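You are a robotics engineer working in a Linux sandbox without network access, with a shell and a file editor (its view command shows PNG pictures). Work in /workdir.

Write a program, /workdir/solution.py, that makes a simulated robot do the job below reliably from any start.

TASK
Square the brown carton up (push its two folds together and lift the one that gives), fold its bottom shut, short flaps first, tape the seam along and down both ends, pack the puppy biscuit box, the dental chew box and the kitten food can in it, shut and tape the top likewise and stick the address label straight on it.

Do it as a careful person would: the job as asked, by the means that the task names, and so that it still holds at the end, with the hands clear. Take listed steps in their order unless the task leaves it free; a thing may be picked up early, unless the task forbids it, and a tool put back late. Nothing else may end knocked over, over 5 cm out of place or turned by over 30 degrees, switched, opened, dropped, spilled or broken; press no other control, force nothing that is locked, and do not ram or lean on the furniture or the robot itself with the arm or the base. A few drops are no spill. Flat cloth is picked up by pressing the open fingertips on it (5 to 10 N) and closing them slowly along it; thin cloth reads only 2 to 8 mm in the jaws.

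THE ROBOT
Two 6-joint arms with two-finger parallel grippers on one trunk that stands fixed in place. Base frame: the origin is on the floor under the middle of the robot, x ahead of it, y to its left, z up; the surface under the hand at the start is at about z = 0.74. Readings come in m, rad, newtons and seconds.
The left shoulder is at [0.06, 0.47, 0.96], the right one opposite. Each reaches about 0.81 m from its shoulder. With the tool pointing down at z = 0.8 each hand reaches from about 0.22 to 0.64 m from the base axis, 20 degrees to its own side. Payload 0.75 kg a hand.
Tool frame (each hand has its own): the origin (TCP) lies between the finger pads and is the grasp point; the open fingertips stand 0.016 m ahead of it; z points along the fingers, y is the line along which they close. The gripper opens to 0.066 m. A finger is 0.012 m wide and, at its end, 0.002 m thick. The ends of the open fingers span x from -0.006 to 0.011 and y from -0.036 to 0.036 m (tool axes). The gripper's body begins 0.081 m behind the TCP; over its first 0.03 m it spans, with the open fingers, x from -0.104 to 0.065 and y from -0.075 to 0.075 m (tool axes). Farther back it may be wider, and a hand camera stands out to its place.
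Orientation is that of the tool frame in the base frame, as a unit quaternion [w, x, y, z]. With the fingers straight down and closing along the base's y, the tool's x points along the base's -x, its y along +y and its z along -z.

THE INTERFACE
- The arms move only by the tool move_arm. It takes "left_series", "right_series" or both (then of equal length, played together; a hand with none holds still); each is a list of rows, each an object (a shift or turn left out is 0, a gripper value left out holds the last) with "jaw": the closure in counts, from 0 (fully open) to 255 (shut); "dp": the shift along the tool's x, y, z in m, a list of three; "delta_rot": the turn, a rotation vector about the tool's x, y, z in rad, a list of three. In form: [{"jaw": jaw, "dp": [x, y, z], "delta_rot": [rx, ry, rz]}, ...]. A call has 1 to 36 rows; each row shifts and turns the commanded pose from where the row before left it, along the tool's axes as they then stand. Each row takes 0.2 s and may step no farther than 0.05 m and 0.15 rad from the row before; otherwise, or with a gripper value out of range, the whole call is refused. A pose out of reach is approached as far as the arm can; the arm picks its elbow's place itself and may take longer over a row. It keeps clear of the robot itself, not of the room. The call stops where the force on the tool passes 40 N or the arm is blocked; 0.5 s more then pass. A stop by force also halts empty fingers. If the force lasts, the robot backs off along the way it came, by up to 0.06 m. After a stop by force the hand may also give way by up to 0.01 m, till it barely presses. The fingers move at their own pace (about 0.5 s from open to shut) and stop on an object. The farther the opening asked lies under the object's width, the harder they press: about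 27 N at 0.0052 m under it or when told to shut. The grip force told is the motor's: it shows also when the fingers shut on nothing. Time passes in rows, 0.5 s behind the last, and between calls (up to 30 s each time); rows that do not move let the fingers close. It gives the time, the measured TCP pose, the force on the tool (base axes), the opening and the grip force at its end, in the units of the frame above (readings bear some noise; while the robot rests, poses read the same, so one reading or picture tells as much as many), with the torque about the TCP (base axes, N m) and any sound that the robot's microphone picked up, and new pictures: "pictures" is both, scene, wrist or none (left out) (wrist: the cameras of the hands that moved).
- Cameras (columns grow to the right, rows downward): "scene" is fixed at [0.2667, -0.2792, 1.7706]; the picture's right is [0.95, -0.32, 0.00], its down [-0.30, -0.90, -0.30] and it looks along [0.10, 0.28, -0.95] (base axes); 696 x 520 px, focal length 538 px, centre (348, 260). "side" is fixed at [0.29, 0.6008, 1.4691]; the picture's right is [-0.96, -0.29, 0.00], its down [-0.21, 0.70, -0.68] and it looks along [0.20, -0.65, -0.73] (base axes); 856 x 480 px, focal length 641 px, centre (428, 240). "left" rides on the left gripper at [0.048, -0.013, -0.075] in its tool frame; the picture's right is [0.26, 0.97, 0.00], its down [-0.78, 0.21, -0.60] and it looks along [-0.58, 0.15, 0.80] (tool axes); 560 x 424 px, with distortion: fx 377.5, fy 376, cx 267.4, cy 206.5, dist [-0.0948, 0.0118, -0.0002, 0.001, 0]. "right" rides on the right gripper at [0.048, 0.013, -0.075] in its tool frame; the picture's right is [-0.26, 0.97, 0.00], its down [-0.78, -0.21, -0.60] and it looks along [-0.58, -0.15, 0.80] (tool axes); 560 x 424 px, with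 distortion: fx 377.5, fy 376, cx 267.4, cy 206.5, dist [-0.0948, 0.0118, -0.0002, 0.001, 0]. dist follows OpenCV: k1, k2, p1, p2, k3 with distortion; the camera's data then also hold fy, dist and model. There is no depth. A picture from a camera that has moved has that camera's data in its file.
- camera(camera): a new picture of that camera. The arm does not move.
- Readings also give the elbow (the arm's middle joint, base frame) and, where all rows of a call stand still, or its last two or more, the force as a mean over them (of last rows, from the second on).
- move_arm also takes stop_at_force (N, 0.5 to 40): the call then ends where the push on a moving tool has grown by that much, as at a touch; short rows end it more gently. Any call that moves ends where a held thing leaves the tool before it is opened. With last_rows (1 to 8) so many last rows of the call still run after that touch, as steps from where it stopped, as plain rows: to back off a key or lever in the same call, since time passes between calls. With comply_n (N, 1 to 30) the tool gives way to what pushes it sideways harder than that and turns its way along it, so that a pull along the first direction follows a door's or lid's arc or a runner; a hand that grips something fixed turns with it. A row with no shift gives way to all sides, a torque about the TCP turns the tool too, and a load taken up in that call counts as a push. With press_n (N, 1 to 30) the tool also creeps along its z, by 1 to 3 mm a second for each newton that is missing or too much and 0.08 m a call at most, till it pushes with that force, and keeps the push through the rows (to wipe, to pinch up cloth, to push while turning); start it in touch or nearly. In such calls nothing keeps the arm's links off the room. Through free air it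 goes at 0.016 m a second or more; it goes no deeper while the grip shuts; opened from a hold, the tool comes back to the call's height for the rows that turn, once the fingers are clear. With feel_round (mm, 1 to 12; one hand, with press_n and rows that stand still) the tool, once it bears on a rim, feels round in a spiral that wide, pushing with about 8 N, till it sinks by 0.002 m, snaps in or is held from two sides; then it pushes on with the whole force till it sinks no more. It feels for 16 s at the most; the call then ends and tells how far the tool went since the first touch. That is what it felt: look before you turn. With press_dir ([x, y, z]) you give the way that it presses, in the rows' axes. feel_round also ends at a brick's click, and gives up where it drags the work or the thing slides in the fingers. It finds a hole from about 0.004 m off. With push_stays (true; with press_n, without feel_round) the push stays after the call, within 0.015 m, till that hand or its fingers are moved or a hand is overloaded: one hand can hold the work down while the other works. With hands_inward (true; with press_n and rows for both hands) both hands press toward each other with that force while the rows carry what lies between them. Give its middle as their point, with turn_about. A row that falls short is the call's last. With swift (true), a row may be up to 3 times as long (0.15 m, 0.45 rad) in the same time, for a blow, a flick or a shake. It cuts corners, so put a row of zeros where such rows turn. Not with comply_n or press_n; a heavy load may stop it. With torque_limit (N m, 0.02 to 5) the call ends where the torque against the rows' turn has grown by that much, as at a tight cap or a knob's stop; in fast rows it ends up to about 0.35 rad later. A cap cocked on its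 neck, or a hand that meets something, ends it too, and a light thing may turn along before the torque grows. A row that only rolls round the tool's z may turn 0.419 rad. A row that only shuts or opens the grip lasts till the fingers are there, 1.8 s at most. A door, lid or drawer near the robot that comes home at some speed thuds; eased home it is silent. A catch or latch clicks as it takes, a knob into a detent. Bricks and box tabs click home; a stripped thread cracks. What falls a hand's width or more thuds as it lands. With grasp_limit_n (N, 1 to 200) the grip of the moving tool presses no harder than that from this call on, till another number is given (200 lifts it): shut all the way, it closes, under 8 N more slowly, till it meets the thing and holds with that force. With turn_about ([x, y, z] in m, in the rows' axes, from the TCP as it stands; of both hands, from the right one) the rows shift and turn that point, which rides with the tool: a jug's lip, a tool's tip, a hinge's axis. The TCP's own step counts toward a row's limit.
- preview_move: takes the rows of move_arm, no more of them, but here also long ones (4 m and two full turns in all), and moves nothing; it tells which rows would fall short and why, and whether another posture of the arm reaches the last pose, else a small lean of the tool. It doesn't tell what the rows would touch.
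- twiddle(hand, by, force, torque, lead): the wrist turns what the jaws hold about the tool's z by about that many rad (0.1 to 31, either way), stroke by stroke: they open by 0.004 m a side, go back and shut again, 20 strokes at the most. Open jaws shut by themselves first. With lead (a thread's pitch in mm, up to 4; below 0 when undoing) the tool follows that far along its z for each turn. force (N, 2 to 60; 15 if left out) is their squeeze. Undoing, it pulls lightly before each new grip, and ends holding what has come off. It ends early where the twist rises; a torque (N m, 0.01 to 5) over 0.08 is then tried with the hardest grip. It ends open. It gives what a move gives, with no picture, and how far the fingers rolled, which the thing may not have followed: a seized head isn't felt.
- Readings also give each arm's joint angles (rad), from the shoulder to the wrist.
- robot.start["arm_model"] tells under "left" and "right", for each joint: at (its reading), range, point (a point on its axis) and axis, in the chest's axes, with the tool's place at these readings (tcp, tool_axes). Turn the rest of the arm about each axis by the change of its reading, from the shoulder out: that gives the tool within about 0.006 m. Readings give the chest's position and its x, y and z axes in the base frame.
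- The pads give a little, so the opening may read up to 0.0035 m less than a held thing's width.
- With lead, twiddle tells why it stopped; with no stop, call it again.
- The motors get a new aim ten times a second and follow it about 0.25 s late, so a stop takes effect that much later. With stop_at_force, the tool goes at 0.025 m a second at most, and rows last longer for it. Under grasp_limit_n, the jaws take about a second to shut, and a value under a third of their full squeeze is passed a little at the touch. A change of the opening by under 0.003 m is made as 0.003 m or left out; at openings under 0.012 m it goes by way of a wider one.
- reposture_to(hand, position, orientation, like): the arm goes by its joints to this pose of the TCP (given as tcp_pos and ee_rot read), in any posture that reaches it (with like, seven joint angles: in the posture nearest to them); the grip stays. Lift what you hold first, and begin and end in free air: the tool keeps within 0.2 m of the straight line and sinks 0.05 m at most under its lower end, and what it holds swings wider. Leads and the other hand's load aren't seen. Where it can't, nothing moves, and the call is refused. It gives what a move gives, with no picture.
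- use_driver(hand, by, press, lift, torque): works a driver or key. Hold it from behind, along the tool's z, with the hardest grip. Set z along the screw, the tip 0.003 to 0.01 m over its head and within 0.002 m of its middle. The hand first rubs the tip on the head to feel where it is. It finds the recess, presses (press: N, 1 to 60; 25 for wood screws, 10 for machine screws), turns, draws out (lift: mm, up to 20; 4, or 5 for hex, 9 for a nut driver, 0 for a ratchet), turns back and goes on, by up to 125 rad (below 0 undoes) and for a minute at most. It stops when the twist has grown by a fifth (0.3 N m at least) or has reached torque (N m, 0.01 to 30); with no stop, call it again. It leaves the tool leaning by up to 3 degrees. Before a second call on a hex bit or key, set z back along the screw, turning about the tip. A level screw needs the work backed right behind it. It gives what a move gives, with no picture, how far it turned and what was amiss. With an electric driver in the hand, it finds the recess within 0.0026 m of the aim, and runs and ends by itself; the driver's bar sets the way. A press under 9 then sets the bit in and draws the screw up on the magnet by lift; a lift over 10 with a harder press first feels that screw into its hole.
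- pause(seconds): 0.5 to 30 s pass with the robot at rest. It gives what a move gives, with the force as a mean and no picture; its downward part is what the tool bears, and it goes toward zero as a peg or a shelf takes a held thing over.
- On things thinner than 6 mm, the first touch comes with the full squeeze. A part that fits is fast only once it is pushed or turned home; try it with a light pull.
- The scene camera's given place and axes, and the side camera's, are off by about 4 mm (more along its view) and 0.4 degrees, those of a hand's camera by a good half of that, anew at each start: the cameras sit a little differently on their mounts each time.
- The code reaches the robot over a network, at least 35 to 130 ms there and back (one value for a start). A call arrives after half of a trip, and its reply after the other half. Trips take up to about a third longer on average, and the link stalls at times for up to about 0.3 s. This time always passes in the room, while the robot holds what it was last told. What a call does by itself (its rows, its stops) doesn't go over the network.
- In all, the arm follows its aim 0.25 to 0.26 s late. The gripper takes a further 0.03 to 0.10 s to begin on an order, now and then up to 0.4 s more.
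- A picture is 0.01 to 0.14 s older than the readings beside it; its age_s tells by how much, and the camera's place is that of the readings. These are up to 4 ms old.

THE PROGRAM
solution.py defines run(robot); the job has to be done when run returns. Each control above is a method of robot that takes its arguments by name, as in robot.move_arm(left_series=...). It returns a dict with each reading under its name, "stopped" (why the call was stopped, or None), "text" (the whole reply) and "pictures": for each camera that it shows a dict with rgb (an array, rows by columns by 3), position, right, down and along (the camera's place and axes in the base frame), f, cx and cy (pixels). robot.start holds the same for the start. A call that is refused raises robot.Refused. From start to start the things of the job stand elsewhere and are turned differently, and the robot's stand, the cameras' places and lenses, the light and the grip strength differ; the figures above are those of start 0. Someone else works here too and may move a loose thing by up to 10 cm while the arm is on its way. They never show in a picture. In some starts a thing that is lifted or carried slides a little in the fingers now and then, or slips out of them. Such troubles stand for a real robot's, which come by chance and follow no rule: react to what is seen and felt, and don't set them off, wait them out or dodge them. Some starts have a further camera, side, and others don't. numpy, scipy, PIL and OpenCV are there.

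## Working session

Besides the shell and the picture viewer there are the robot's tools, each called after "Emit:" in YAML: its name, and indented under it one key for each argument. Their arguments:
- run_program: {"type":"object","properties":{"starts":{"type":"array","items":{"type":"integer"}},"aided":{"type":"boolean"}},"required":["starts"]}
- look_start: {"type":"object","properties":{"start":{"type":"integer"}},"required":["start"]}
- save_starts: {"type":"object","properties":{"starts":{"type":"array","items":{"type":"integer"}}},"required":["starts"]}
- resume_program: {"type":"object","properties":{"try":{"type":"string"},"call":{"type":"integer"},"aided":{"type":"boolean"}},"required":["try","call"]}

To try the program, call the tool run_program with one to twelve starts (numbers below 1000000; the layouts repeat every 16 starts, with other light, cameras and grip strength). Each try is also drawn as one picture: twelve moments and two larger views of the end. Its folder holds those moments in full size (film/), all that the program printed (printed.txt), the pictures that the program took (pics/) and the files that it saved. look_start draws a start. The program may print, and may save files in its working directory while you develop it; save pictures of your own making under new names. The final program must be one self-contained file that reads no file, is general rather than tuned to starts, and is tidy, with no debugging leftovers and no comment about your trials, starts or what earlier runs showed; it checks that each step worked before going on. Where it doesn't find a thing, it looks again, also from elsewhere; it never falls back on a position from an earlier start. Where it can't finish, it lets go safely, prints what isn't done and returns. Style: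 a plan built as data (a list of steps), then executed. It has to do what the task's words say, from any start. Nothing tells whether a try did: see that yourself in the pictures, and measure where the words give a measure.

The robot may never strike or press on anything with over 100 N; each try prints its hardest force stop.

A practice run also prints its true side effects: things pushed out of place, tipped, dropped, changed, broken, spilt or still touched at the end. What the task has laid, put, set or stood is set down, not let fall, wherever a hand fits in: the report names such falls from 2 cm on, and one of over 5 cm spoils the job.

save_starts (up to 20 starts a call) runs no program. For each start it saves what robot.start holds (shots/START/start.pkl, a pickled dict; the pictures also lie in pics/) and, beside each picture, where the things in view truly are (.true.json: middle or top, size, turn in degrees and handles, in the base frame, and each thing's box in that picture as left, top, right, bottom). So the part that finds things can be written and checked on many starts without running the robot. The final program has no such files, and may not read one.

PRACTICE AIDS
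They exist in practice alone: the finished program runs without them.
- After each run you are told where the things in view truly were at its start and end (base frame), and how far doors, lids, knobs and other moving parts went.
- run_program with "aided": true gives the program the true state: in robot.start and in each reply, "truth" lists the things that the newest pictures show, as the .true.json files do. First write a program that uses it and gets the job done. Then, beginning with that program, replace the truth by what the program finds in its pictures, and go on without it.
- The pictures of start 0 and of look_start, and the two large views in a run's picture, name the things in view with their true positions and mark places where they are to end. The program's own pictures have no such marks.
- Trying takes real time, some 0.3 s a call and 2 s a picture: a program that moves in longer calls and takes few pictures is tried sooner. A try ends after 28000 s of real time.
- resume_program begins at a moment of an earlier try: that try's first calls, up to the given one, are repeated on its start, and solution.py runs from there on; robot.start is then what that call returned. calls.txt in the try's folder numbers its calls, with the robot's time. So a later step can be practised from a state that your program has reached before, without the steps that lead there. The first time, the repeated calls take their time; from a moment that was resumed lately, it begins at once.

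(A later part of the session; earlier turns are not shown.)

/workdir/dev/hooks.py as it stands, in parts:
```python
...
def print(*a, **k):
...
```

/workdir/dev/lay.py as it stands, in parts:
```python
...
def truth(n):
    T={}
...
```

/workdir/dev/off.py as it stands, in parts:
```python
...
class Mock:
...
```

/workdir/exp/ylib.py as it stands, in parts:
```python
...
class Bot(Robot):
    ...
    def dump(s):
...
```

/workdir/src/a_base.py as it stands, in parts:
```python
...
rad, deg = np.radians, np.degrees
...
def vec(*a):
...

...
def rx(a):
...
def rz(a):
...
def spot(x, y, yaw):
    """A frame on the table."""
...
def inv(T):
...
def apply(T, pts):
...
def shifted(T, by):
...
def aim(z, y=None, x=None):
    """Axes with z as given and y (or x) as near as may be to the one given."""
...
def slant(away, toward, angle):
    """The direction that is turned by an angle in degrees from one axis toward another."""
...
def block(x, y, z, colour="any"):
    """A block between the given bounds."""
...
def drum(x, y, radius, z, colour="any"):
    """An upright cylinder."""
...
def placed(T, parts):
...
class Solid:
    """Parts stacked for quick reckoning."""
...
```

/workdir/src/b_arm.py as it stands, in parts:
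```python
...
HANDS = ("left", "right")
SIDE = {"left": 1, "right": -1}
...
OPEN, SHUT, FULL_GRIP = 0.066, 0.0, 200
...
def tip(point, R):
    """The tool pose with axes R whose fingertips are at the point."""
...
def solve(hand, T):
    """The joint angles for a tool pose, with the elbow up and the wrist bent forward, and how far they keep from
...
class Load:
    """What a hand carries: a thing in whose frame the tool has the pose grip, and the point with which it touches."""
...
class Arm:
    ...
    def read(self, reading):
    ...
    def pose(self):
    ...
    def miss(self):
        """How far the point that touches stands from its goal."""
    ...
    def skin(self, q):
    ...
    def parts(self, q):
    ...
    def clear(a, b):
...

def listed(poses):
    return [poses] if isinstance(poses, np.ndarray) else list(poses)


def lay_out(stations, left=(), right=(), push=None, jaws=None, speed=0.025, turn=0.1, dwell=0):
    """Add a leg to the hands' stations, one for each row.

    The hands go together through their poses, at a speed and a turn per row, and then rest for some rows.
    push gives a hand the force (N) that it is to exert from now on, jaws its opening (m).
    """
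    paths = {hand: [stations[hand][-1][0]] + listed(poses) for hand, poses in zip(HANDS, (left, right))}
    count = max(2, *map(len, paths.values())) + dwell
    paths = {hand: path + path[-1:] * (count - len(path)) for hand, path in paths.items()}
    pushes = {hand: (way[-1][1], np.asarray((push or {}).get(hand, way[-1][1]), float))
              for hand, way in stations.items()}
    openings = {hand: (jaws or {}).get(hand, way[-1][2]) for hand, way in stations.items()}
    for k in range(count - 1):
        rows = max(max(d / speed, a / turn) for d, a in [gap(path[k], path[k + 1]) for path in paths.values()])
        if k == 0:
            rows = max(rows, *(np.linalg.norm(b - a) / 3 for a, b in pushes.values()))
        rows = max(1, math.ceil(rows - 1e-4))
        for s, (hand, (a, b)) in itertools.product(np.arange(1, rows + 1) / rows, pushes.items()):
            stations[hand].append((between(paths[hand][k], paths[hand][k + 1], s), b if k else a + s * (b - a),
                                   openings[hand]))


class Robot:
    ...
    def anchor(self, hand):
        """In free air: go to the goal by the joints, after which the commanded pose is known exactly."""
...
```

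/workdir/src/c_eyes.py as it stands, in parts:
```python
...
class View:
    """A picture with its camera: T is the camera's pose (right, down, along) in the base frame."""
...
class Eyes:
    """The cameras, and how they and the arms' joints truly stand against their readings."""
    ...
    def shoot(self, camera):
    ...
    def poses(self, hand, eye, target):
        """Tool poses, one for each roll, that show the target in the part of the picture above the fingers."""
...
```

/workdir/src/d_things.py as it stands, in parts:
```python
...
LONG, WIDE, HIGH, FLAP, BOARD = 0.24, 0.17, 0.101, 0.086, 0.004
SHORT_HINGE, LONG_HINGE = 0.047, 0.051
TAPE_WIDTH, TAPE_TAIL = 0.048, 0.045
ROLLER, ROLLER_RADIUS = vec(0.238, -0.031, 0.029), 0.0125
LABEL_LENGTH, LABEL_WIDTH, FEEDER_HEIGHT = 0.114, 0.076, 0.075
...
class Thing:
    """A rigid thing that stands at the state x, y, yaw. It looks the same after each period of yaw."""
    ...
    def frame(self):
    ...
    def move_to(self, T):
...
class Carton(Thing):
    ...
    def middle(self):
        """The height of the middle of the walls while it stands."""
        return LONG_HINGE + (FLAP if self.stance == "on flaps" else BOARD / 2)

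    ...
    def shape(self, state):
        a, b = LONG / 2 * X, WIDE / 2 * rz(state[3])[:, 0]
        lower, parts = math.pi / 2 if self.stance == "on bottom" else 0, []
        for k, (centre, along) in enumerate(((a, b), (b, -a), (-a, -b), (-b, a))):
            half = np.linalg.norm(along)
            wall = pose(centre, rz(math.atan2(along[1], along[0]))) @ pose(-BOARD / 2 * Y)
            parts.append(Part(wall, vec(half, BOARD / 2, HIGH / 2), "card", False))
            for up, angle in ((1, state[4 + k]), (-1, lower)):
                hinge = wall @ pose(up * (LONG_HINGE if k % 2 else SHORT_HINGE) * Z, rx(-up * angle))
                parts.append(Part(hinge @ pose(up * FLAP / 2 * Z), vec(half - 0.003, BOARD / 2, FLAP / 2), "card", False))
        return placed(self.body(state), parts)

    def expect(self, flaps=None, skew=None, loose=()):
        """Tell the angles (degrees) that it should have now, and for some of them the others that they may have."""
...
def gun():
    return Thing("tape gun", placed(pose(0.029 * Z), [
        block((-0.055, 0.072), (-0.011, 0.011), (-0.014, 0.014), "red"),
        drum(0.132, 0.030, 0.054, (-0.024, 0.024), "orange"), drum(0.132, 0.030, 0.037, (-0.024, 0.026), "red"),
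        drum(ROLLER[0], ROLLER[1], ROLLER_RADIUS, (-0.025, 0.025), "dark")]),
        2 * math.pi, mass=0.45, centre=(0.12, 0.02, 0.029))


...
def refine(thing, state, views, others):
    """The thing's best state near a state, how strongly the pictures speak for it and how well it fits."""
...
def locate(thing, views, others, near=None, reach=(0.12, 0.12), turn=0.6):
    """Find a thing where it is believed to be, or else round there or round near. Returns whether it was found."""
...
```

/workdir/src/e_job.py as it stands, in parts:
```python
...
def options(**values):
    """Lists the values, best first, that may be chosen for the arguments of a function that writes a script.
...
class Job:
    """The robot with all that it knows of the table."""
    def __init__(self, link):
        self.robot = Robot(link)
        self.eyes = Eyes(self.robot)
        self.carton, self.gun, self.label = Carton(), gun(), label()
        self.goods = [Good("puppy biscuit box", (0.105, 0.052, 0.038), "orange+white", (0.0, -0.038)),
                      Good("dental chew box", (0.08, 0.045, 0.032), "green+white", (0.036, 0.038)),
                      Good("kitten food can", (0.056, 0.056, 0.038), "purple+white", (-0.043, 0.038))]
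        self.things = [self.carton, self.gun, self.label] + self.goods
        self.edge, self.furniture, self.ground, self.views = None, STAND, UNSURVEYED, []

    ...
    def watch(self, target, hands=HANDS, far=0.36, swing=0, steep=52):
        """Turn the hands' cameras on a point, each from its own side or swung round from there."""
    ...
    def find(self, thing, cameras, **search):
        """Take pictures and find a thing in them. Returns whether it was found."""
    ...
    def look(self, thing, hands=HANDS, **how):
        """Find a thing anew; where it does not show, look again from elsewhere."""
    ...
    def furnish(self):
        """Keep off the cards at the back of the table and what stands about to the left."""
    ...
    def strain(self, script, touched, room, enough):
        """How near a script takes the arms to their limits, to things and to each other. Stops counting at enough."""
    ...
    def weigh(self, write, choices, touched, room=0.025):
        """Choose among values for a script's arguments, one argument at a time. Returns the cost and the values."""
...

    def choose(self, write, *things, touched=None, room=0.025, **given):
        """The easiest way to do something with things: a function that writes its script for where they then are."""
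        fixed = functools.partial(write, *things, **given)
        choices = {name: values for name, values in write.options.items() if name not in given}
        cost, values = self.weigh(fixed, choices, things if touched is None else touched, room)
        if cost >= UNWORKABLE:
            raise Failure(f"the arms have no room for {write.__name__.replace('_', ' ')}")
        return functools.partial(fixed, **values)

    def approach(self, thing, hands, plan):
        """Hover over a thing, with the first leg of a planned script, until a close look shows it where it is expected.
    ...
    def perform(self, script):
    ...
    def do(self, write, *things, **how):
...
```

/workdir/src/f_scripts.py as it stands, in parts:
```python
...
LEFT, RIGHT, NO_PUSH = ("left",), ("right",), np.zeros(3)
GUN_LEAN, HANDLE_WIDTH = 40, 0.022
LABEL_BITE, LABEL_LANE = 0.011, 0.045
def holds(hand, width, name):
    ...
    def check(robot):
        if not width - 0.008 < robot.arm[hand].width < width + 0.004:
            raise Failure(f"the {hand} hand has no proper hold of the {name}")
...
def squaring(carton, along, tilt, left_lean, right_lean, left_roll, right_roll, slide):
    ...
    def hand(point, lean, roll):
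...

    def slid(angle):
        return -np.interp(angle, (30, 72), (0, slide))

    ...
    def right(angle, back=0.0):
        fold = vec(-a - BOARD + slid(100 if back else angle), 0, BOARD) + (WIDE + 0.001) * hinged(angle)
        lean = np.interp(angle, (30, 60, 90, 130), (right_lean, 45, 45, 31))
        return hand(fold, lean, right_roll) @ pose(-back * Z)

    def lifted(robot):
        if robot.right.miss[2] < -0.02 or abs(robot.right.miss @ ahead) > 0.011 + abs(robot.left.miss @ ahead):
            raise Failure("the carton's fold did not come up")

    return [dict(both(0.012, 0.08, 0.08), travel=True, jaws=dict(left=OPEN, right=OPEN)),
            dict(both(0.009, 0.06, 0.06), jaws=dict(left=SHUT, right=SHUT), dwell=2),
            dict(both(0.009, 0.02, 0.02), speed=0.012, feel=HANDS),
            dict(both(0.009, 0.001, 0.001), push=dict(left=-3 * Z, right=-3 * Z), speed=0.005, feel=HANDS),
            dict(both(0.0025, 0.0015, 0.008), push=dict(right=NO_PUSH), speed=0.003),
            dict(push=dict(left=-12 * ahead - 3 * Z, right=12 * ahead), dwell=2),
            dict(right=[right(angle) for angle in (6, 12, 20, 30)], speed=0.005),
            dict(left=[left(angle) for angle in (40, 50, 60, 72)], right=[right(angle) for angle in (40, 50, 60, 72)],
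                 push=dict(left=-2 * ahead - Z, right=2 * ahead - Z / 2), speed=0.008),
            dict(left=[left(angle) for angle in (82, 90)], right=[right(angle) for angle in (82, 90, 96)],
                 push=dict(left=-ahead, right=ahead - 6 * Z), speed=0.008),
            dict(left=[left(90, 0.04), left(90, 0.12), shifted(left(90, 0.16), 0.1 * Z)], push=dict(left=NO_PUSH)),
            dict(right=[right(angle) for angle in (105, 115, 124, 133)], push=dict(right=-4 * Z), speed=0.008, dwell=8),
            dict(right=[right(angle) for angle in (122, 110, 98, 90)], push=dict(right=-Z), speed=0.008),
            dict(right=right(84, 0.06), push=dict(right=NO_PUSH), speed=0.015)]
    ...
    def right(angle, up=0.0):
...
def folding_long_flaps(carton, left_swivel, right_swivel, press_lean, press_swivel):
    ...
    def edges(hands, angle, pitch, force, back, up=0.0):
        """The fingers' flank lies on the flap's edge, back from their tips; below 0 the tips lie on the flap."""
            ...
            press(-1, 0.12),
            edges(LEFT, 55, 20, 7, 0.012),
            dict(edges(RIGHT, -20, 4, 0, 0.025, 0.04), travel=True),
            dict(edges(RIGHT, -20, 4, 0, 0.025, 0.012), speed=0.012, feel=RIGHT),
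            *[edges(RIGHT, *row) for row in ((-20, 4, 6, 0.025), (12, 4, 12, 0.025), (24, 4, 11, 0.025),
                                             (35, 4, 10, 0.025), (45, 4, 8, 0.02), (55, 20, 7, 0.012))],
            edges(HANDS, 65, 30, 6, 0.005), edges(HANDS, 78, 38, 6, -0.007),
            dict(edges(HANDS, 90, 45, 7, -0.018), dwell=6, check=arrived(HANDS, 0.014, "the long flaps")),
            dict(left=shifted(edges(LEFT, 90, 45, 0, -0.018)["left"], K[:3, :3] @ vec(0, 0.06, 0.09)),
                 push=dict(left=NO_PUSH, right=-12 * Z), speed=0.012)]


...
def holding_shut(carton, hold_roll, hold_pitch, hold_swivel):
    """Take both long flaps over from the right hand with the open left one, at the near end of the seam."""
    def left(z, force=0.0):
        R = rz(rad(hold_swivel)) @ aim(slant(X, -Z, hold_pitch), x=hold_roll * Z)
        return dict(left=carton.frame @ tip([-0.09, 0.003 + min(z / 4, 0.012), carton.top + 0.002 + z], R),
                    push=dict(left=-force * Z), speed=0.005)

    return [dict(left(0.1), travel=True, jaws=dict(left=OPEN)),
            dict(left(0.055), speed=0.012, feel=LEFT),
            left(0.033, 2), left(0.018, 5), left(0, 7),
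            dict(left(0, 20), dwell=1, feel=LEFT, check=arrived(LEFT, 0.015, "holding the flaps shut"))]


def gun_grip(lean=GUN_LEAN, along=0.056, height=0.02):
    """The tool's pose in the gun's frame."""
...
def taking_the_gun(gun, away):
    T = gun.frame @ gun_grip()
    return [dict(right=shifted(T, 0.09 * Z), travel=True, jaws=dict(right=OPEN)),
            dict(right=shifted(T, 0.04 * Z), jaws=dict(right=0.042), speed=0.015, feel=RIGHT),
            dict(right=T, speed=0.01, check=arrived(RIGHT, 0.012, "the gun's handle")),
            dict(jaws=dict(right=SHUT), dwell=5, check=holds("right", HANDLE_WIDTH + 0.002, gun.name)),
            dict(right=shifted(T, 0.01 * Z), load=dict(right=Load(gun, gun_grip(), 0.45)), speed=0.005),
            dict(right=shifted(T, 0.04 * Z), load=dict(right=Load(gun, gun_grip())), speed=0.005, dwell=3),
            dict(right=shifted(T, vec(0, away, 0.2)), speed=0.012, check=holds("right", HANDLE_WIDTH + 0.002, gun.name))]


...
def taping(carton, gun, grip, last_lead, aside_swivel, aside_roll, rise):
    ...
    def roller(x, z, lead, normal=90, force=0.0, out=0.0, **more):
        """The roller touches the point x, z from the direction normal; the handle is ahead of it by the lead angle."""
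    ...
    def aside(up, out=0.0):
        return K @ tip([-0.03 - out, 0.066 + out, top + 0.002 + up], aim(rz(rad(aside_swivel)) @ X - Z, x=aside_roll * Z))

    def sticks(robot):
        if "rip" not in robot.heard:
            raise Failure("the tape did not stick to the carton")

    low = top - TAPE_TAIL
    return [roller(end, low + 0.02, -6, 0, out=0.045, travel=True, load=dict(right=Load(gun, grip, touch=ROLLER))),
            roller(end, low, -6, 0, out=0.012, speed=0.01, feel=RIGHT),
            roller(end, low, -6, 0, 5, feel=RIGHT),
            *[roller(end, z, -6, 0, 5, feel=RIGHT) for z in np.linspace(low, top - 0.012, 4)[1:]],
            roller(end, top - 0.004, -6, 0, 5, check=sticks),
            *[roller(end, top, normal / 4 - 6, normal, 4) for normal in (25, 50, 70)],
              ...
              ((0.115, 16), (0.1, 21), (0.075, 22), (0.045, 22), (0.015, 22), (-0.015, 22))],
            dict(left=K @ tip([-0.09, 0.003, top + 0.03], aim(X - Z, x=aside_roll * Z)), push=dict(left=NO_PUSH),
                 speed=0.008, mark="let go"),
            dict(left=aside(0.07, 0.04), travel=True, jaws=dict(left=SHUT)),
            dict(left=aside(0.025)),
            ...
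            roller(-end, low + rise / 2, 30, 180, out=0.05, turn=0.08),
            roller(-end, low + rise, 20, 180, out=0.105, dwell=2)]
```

```bash
cd /workdir && python3 - <<'E'
p='src/b_arm.py'; s=open(p).read()
s=s.replace('''def listed(poses):
    return [poses] if isinstance(poses, np.ndarray) else list(poses)
''','''def path_from(start, poses):
    """The poses of a way; they are given as one pose, as a list of poses or as a shift."""
    if not isinstance(poses, np.ndarray):
        return [start, *poses]
    return [start, poses if poses.ndim == 2 else shifted(start, poses)]
''').replace("paths = {hand: [stations[hand][-1][0]] + listed(poses) for hand, poses in zip(HANDS, (left, right))}","paths = {hand: path_from(stations[hand][-1][0], poses) for hand, poses in zip(HANDS, (left, right))}")
open(p,'w').write(s)
p='src/f_scripts.py'; s=open(p).read()
s=s.replace("if not width - 0.008 < robot","if not width - 0.007 < robot").replace("HANDLE_WIDTH + 0.002","HANDLE_WIDTH")
s=s.replace("slid(100 if back else angle)","slid(angle)")
s=s.replace('''        if robot.right.miss[2] < -0.02 or abs(robot.right.miss @ ahead) > 0.011 + abs(robot.left.miss @ ahead):''','''        if (robot.right.miss - robot.left.miss) @ ahead > 0.02:''')
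s=s.replace("for angle in (6, 12, 20, 30)], speed=0.005),","for angle in (6, 12, 20, 30)], speed=0.005, check=lifted),")
s=s.replace('''            dict(left=shifted(edges(LEFT, 90, 45, 0, -0.018)["left"], K[:3, :3] @ vec(0, 0.06, 0.09)),
                 push=dict(left=NO_PUSH, right=-12 * Z), speed=0.012)]''','''            dict(left=K[:3, :3] @ vec(0, 0.06, 0.09), push=dict(left=NO_PUSH, right=-12 * Z), speed=0.012)]''')
s=s.replace('''check=arrived(LEFT, 0.015, "holding the flaps shut"))]''','''check=arrived(LEFT, 0.015, "holding the flaps shut")),
            dict(right=carton.frame[:3, :3] @ vec(0, -0.02, 0.05), push=dict(right=NO_PUSH), speed=0.01)]''')
s=s.replace('''            dict(left=K @ tip([-0.09, 0.003, top + 0.03], aim(X - Z, x=aside_roll * Z)), push=dict(left=NO_PUSH),
                 speed=0.008, mark="let go"),
''','''            dict(left=K[:3, :3] @ vec(-0.015, 0, 0.035), push=dict(left=NO_PUSH), speed=0.008),
''')
s=s.replace('''    return [roller(end, low + 0.02, -6, 0, out=0.045, travel=True, load=dict(right=Load(gun, grip, touch=ROLLER))),
''','''    return [roller(end, top + 0.02, 0, 0, out=0.04, travel=True, load=dict(right=Load(gun, grip, touch=ROLLER))),
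''')
s=s.replace('''            roller(-end, low + rise, 20, 180, out=0.105, dwell=2)]
''','''            roller(-end, low + rise, 20, 180, out=0.105, dwell=2),
            dict(left=0.06 * Z, right=0.06 * Z, push=dict(left=NO_PUSH), speed=0.012)]


def good_grip(good, turn, pitch, along=0.0):
    """The tool's pose in the frame of a box or can that it holds across its width."""
    return pose([along, 0, good.size[2] - 0.007], rz(rad(turn)) @ aim(slant(-Z, X, pitch), y=Y))


def carrying_over(good, hand, grip, goal, over):
    """Take a box or can, carry it to a height over a goal frame and set it down there."""
    start, end, width = good.frame @ grip, goal @ grip, good.size[1]
    held = holds(hand, width, good.name)
    return [{hand: shifted(start, 0.075 * Z), "travel": True, "jaws": {hand: OPEN}},
            {hand: shifted(start, 0.035 * Z), "speed": 0.015, "feel": (hand,)},
            {hand: start, "speed": 0.01, "check": arrived((hand,), 0.012, f"the {good.name}")},
            {"jaws": {hand: SHUT}, "dwell": 6, "check": held},
            {hand: 0.08 * Z, "load": {hand: Load(good, grip)}, "speed": 0.015, "check": held},
            {hand: shifted(end, over * Z), "travel": True, "feel": (hand,), "check": held},
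            {hand: shifted(end, over / 2 * Z), "speed": 0.015, "check": arrived((hand,), 0.014, f"the {good.name}")},
            {hand: end, "speed": 0.012, "dwell": 1, "check": arrived((hand,), 0.014, f"the {good.name}")},
            {"jaws": {hand: min(OPEN, width + 0.012)}, "load": {hand: Load()}, "dwell": 3, "may_stop": True},
            {hand: (over + 0.02) * Z, "speed": 0.018}]


TURNS = (0, 180, 90, -90, 45, -45, 135, -135)


@options(turn=TURNS, pitch=(0, 15, -15, 28, -28), x=(0.34, 0.36, 0.32, 0.38, 0.3, 0.41),
         y=(-0.04, -0.06, -0.02, -0.08, 0.0), yaw=tuple(range(0, 360, 30)))
def passing_over(good, turn, pitch, x, y, yaw):
    """Set a box or can down with the left hand where the right one can take it."""
    goal = spot(x, y, rad(yaw))
    room = [drum(0, 0, 0.085, (0.11, 0.13))] + good.own
    return [dict(sweep=apply(goal, skin(room, 0.04))),
            *carrying_over(good, "left", good_grip(good, turn, pitch), shifted(goal, -0.001 * Z), 0.06)]


@options(turn=TURNS, end=(0, 180), roll=(18, 22, 14, 26), pitch=(0, 10, -10, 20, -20), along=(0, 0.015, -0.015),
         aside=(0, 0.005, -0.005))
def packing(good, carton, turn, end, roll, pitch, along, aside):
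    """Set a box or can down in its slot. The hand leans over to the middle, as it only just fits between the flaps."""
    x, y = good.slot
    lean = rx(math.copysign(rad(roll), y))
    slot = pose([x, y + aside, 2 * BOARD + 0.002 + good.size[1] / 2 * math.sin(rad(roll))], lean @ rz(rad(end - turn)))
    grip = good_grip(good, turn, pitch, along if good.period else 0)
    return carrying_over(good, "right", grip, carton.frame @ slot, 0.21)


@options(roll=(1, -1), pitch=(30, 25, 36))
def labelling(label, carton, roll, pitch):
    """Peel the label off its feeder by the end that stands over, and lay it beside the seam, far end first."""
    R, back, K = aim(slant(X, -Z, pitch), y=roll * Z), -label.frame[:3, 0], carton.frame
    grip = tip([LABEL_BITE - LABEL_LENGTH / 2, 0, FEEDER_HEIGHT], R)
    hanging = Thing(label.name, [block((-0.045, 0.04), (-0.04, 0.04), (0, FEEDER_HEIGHT))], 0, mass=0)

    def left(x, z):
        return K @ tip([x + LABEL_BITE - LABEL_LENGTH / 2, LABEL_LANE, carton.top + z], R)

    return [dict(left=shifted(label.frame @ grip, 0.05 * back + 0.06 * Z), travel=True, jaws=dict(left=OPEN)),
            dict(left=shifted(label.frame @ grip, 0.03 * back), jaws=dict(left=0.03), speed=0.015, feel=LEFT),
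            dict(left=label.frame @ grip, speed=0.008),
            dict(jaws=dict(left=SHUT), dwell=5),
            *[dict(left=away * back + up * Z, speed=0.005) for away, up in ((0.015, 0.03), (0.02, 0.03), (0.06, 0.08))],
            dict(left=left(0.007, 0.12), travel=True, load=dict(left=Load(hanging, grip)), feel=LEFT),
            dict(left=left(0.007, 0.09), load=dict(left=Load()), speed=0.01, feel=LEFT),
            dict(left=[left(0.007, 0.06), left(0.002, 0.04), left(0, 0.025), left(0, 0.014)], speed=0.005)]


@options(right_roll=(1, -1), right_lean=(15, 5, 25), left_roll=(1, -1), left_lean=(35, 25, 45))
def smoothing(carton, right_roll, right_lean, left_roll, left_lean):
    """Pin the laid label, let it go and stroke it down from the middle to each end while the other hand holds."""
    axes = dict(left=aim(slant(-Z, X, left_lean), y=left_roll * Y), right=aim(slant(-Z, -X, right_lean), y=right_roll * Y))
    K = carton.frame

    def at(hand, x, z, force=0.0, **more):
        return {hand: K @ tip([x, LABEL_LANE, carton.top + z], axes[hand]), "push": {hand: -force * Z}, "speed": 0.008,
                **more}

    def strokes(hand):
        middle, end = SIDE[hand] * 0.004, -SIDE[hand] * 0.05
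        return [leg for opening in (0.018, 0.052) for leg in (
            at(hand, middle, 0.015, jaws={hand: opening}, dwell=1), at(hand, middle, 0.001, 4), at(hand, end, 0.001, 4),
            at(hand, end, 0.015))]

    return [at("right", 0.045, 0.07, travel=True, jaws=dict(right=0.03)),
            at("right", 0.045, 0.02, feel=RIGHT), at("right", 0.045, 0.001, 12, feel=RIGHT),
            dict(jaws=dict(left=0.008), dwell=3, may_stop=True),
            dict(left=K[:3, :3] @ vec(-0.035, 0, 0.01), speed=0.004, may_stop=True),
            dict(left=K[:3, :3] @ vec(-0.04, 0, 0.06)),
            at("left", -0.01, 0.06, travel=True), at("left", 0, 0.02, feel=LEFT), *strokes("left"),
            at("left", -0.045, 0.001, 12, feel=LEFT), at("right", 0.045, 0.015), *strokes("right"),
            dict(left=0.07 * Z, right=0.07 * Z, push=dict(left=NO_PUSH), speed=0.012)]
''')
open(p,'w').write(s)
p='src/d_things.py'; s=open(p).read()
s=s.replace("TAPE_WIDTH, TAPE_TAIL = 0.048, 0.045","TAPE_WIDTH, TAPE_TAIL = 0.048, 0.055")
open(p,'w').write(s)
E
cat > src/g_steps.py <<'E'


# ---------------------------------------------------------------- the steps

SHORT, LONG_ONES = (4, 6), (5, 7)
UPRIGHT = tuple((k, ()) for k in range(3, 8))
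GENTLE_GRIP = 12
ACROSS = dict(x=(0.40, 0.42, 0.38, 0.44, 0.36), y=(-0.15, -0.13, -0.17, -0.11, -0.19, -0.09), yaw=(-90, -80, -100, -70))
ASLANT = dict(x=(0.40, 0.42, 0.38, 0.44, 0.36), y=(-0.14, -0.12, -0.16, -0.1, -0.18, -0.2), yaw=(-25, -32, -18, -40))


def bring(job, places, *writers):
    """Slide the standing carton to one of some places, unless the scripts can be done with ease where it is."""
    carton = job.carton
    choices = {name: values for writer in writers for name, values in getattr(writer, "func", writer).options.items()}

    def write(x, y, yaw, **values):
        there = carton.at(x, y, rad(yaw))
        script = [dict(sweep=skin(there.parts, 0.05))]
        for writer in writers:
            script += writer(there, **{name: values[name] for name in getattr(writer, "func", writer).options})
        return script

    best = None
    for _ in range(3):
        x, y, yaw = *carton.state[:2], deg(carton.state[2])
        here = math.inf
        if min(places["yaw"]) - 10 < yaw < max(places["yaw"]) + 10:
            here = job.weigh(functools.partial(write, x, y, yaw), choices, (carton,))[0]
        if here < 1.5:
            return
        best, values = job.weigh(write, {**places, **choices}, (carton,)) if best is None else (best, values)
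        if here < 1.3 * best + 1.5:
            return
        goal = spot(values["x"], values["y"], rad(values["yaw"]))
        job.do(shifting, carton, goal=goal)
        carton.move_to(goal)
        job.look(carton)


def square_up(job):
    carton = job.carton
    if carton.state[3] > rad(150):
        job.perform(job.approach(carton, HANDS, lambda: job.choose(squaring, carton))()[1:])
        carton.state[:2] -= 0.12 * carton.frame[:2, 0]
    else:
        off = deg(carton.state[3]) - 90
        job.do(racking, carton, peak=133 + 1.5 * off if off > 0 else 65 + off)
    carton.expect(skew=90, loose=[(3, (60, 75, 105, 120, 140, 178))])
    job.look(carton)


def is_square(job):
    return abs(deg(job.carton.state[3]) - 90) < 5


def stand_up(job):
    carton = job.carton
    write = job.choose(standing_up, carton)
    job.perform(write())
    carton.stance = "on flaps"
    carton.move_to(spot(write.keywords["x"], write.keywords["y"], rad(write.keywords["yaw"] - 90)))
    carton.expect(skew=180 - deg(carton.state[3]), loose=UPRIGHT)
    job.look(carton)


def stands(stance):
    return lambda job: job.carton.stance == stance


def fold_short_flaps(job):
    carton = job.carton
    bring(job, ACROSS, folding_short_flaps)
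    job.do(folding_short_flaps, carton)
    carton.expect(flaps=(78, 0, 78, 0), skew=90, loose=[(3, ()), (5, ()), (7, ()), *[(k, (0, 30, 55)) for k in SHORT]])
    job.look(carton)


def short_flaps_lie(job):
    return all(job.carton.state[k] > rad(62) for k in SHORT)


def measure_grip(job):
    """How the gun, which slips round as it is lifted, sits in the right hand."""
    tool, held = job.robot.right.pose, Thing("tape gun", job.gun.own, 0)
    held.shape = lambda state: placed(tool @ inv(gun_grip(*state)), job.gun.own)
    held.spread = vec(4, 0.003, 0.003)
    job.views = [job.eyes.shoot(camera) for camera in (*HANDS, *job.eyes.fixed)]
    found = [refine(held, vec(lean, 0.05, 0.016), job.views, [Solid(job.parts())]) for lean in (42, 50, 58)]
    return gun_grip(*max(found, key=lambda result: result[1])[0])


def shut_and_tape(job):
    carton, gun, robot = job.carton, job.gun, job.robot
    hanging = gun_grip(49, 0.05, 0.016)
    bring(job, ASLANT, folding_long_flaps, holding_shut, functools.partial(taping, gun=gun, grip=hanging))
    job.do(folding_long_flaps, carton)
    carton.expect(flaps=(90, 53, 90, 90))
    job.do(holding_shut, carton)
    carton.expect(flaps=(90, 90, 90, 90), skew=90)
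    job.look(carton, RIGHT)
    job.perform(job.approach(gun, RIGHT, lambda: job.choose(taking_the_gun, gun))()[1:])
    job.perform(job.choose(taping, carton, gun, grip=hanging)()[:1])
    grip, robot.heard = measure_grip(job), ""
    job.do(taping, carton, gun, grip=grip)
    carton.taped = "snap" in robot.heard
    job.do(laying_the_gun_down, gun)
    job.find(gun, RIGHT)
    carton.expect(loose=[(k, (50, 70)) for k in LONG_ONES])
    job.look(carton)


def is_taped(job):
    return job.carton.taped and all(job.carton.state[k] > rad(80) for k in LONG_ONES)


def turn_over(job):
    carton = job.carton
    write = job.choose(turning_over, carton)
    job.perform(write())
    carton.stance, carton.taped = "on bottom", False
    carton.move_to(spot(write.keywords["x"], write.keywords["y"], rad(write.keywords["yaw"])))
    carton.expect(flaps=(0, 0, 0, 0), loose=UPRIGHT[1:])
    job.look(carton)


def pack(job, k):
    good, carton = job.goods[k], job.carton
    turns = {} if not good.period else dict(turns=TURNS[:2])
    job.robot.grip_limit = GENTLE_GRIP
    job.look(good, LEFT, far=0.3)
    if solve("right", good.frame @ good_grip(good, 0, 0) @ pose(-0.06 * Z))[0][2] < 0.7:
        write = job.approach(good, LEFT, lambda: job.choose(passing_over, good, **turns))
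        job.perform(write()[1:])
        good.move_to(spot(write.keywords["x"], write.keywords["y"], rad(write.keywords["yaw"])))
        job.watch(good.frame[:3, 3] + 0.15 * Y, LEFT)
    job.perform(job.approach(good, RIGHT, lambda: job.choose(packing, good, carton, touched=(good,), room=0.012,
                                                             **turns))()[1:])
    job.robot.grip_limit = FULL_GRIP
    good.lift = 2 * BOARD
    good.move_to(carton.frame @ pose([*good.slot, 0]))
    job.look(good, RIGHT, far=0.33, steep=80)
    job.look(carton)


def is_packed(job, k):
    x, y, _ = apply(inv(job.carton.frame), job.goods[k].frame[:3, 3])
    return abs(x) < LONG / 2 and abs(y) < WIDE / 2


def stick_label(job):
    carton, label = job.carton, job.label
    job.look(label, LEFT, far=0.25, steep=65)
    job.perform(job.approach(label, LEFT, lambda: job.choose(labelling, label, carton))()[1:])
    job.do(smoothing, carton)
    job.look(carton)


Step = namedtuple("Step", "what act done tries")
SHUTTING = [Step("fold the short flaps of the {}", fold_short_flaps, short_flaps_lie, 3),
            Step("shut and tape the {}", shut_and_tape, is_taped, 2)]
PLAN = [Step("find the things", Job.survey, lambda job: all(thing.parts for thing in job.things), 1),
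        Step("square the carton up", square_up, is_square, 5),
        Step("stand the carton up", stand_up, stands("on flaps"), 2),
        *[step._replace(what=step.what.format("bottom")) for step in SHUTTING],
        Step("turn the carton over", turn_over, stands("on bottom"), 2),
        *[Step(f"pack the {name}", functools.partial(pack, k=k), functools.partial(is_packed, k=k), 3)
          for k, name in enumerate(("puppy biscuit box", "dental chew box", "kitten food can"))],
        *[step._replace(what=step.what.format("top")) for step in SHUTTING],
        Step("stick the address label on", stick_label, lambda job: True, 2)]


def carry_out(job, step):
    """Do a step until it shows as done. Returns whether it does."""
    for _ in range(step.tries):
        step.act(job)
        if step.done(job):
            return True
    return False


def run(robot):
    job = Job(robot)
    for k, step in enumerate(PLAN):
        if not carry_out(job, step):
            print("Not done: " + "; ".join(rest.what for rest in PLAN[k:]) + ".")
            return
    print("The carton is packed, taped and labelled.")
E
python3 - <<'E'
p='/workdir/src/e_job.py'; s=open(p).read()
s=s.replace('''    def choose(self, write, *things, touched=None, room=0.025, **given):
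        """The easiest way to do something with things: a function that writes its script for where they then are."""
        fixed = functools.partial(write, *things, **given)
        choices = {name: values for name, values in write.options.items() if name not in given}
        cost, values = self.weigh(fixed, choices, things if touched is None else touched, room)
''','''    def choose(self, write, *things, touched=None, room=0.025, choices=None, **given):
        """The easiest way to do something with things: a function that writes its script for where they then are."""
        fixed = functools.partial(write, *things, **given)
        cost, values = self.weigh(fixed, {**write.options, **(choices or {})}, touched or things, room)
''')
open(p,'w').write(s)
p='/workdir/src/g_steps.py'; s=open(p).read()
s=s.replace("turns = {} if not good.period else dict(turns=TURNS[:2])","turns = dict(choices=dict(turn=TURNS[:2] if good.period else TURNS))")
open(p,'w').write(s)
p='/workdir/src/f_scripts.py'; s=open(p).read()
s=s.replace('''    return [dict(sweep=apply(goal, skin(room, 0.04))),
            *carrying_over(good, "left", good_grip(good, turn, pitch), shifted(goal, -0.001 * Z), 0.06)]''','''    return [*carrying_over(good, "left", good_grip(good, turn, pitch), shifted(goal, -0.001 * Z), 0.06),
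            dict(sweep=apply(goal, skin(room, 0.04)))]''')
open(p,'w').write(s)
E
cat > dev/dry.py <<'E'
"""dry.py layouts... : run the plan on the kinematic mock, with the finder stubbed"""
exec(open('/workdir/dev/off.py').read())
sys.path.insert(0,'/workdir/dev'); from lay import truth
import os
def setup(n):
    m=Mock(n); job=Job(m); T=truth(n); c=T['brown carton']
    job.carton.state=vec(*c['centre'][:2],rad(c['yaw']+180),rad(178),0,0,0,0)
    for g in job.goods: t=T[g.name]; g.state=vec(*t['centre'][:2],rad(t['yaw']))
    t=T['address label']; job.label.state=vec(*t['centre'][:2],rad(t['yaw']+90))
    f=f'/tmp/gun{n}.pkl'
    if not os.path.exists(f):
        V=[View(k,d) for k,d in m.start['pictures'].items()]; job.gun.sure=0.2
        locate(job.gun,V,[],vec(0.38,-0.45,0),(0.17,0.22),0.8); pickle.dump(job.gun.state,open(f,'wb'))
    job.gun.state=pickle.load(open(f,'rb'))
    job.edge=0.225 if n in (2,3,6,10,12) else 0.275; job.furnish()
    for h in HANDS: job.robot.anchor(h)
    return m,job
Job.find=lambda s,*a,**k: True
Eyes.shoot=lambda s,c: None
measure_grip=lambda job: gun_grip(49,0.05,0.016)
def holds(*a): return lambda r: None
def arrived(*a): return lambda r: None
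_rd=Mock.reading
def rd(s): r=_rd(s); r['text']='rip snap'; return r
Mock.reading=rd
_w=Job.weigh; OUT=[]
def w(s,write,choices,*a,**k):
    t=time.time(); c,v=_w(s,write,choices,*a,**k); name=getattr(write,'func',write).__name__
    OUT.append(f"{name[:14]}={c:.1f}"+(f"({time.time()-t:.0f}s)" if time.time()-t>3 else '')+('['+' '.join(f'{n[:9]}:{x}' for n,x in v.items() if x!=choices[n][0])+']' if VERB or c>3 else '')); s.lastw=(write,v,a,k); return c,v
Job.weigh=w
def why(job):
    "the worst margins of the last weighed script"
    write,v,a,k=job.lastw; global burden; b=burden; L=[]
    def bb(m): L.append((min(m),len(L),np.round(m,1).tolist())); return b(m)
    burden=bb; job.strain(write(**v),a[0],a[1] if len(a)>1 else 0.025,1e18); burden=b
    print('     of',len(L),[x[1:] for x in sorted(L)[:4]])
VERB='-v' in sys.argv
if __name__=='__main__':
  for n in [int(a) for a in sys.argv[1:] if a[0]!='-'] or range(16):
    m,job=setup(n); print('==',n,'gun',job.gun.state); t0=time.time()
    for st in PLAN[1:]:
        OUT.clear()
        try: st.act(job)
        except Failure as e: print('  FAIL',st.what,e,' '.join(OUT)); why(job); break
        o=[x for x in OUT if VERB or float(x.split('=')[1].split('(')[0].split('[')[0])>3]
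        if o or VERB: print(f'  {st.what[:22]:22s} t={m.t:.0f}',' '.join(o))
    print('  end t',round(m.t),'calls',m.n,'cpu',round(time.time()-t0))
E
python3 dev/dry.py 0 -v
```

```text
== 0 gun [ 0.378 -0.544  0.08 ]
  FAIL square the carton up the carton's fold did not come up squaring=0.4[tilt:15 left_lean:15 right_lea:22 slide:0.09]
     of 32 [(14, [0.9, 1.8, 3.4, 0.5, 3.6, 1.9, 7.1, 5.6, 10.2]), (15, [0.9, 2.0, 3.4, 0.5, 3.4, 1.9, 7.5, 5.9, 9.5]), (3, [1.4, 2.0, 1.4, 1.0, 1.6, 1.9, 1.1, 0.5, 13.9]), (13, [0.9, 1.3, 3.5, 0.6, 3.8, 1.9, 6.6, 5.4, 11.0])]
  end t 14 calls 6 cpu 1
```

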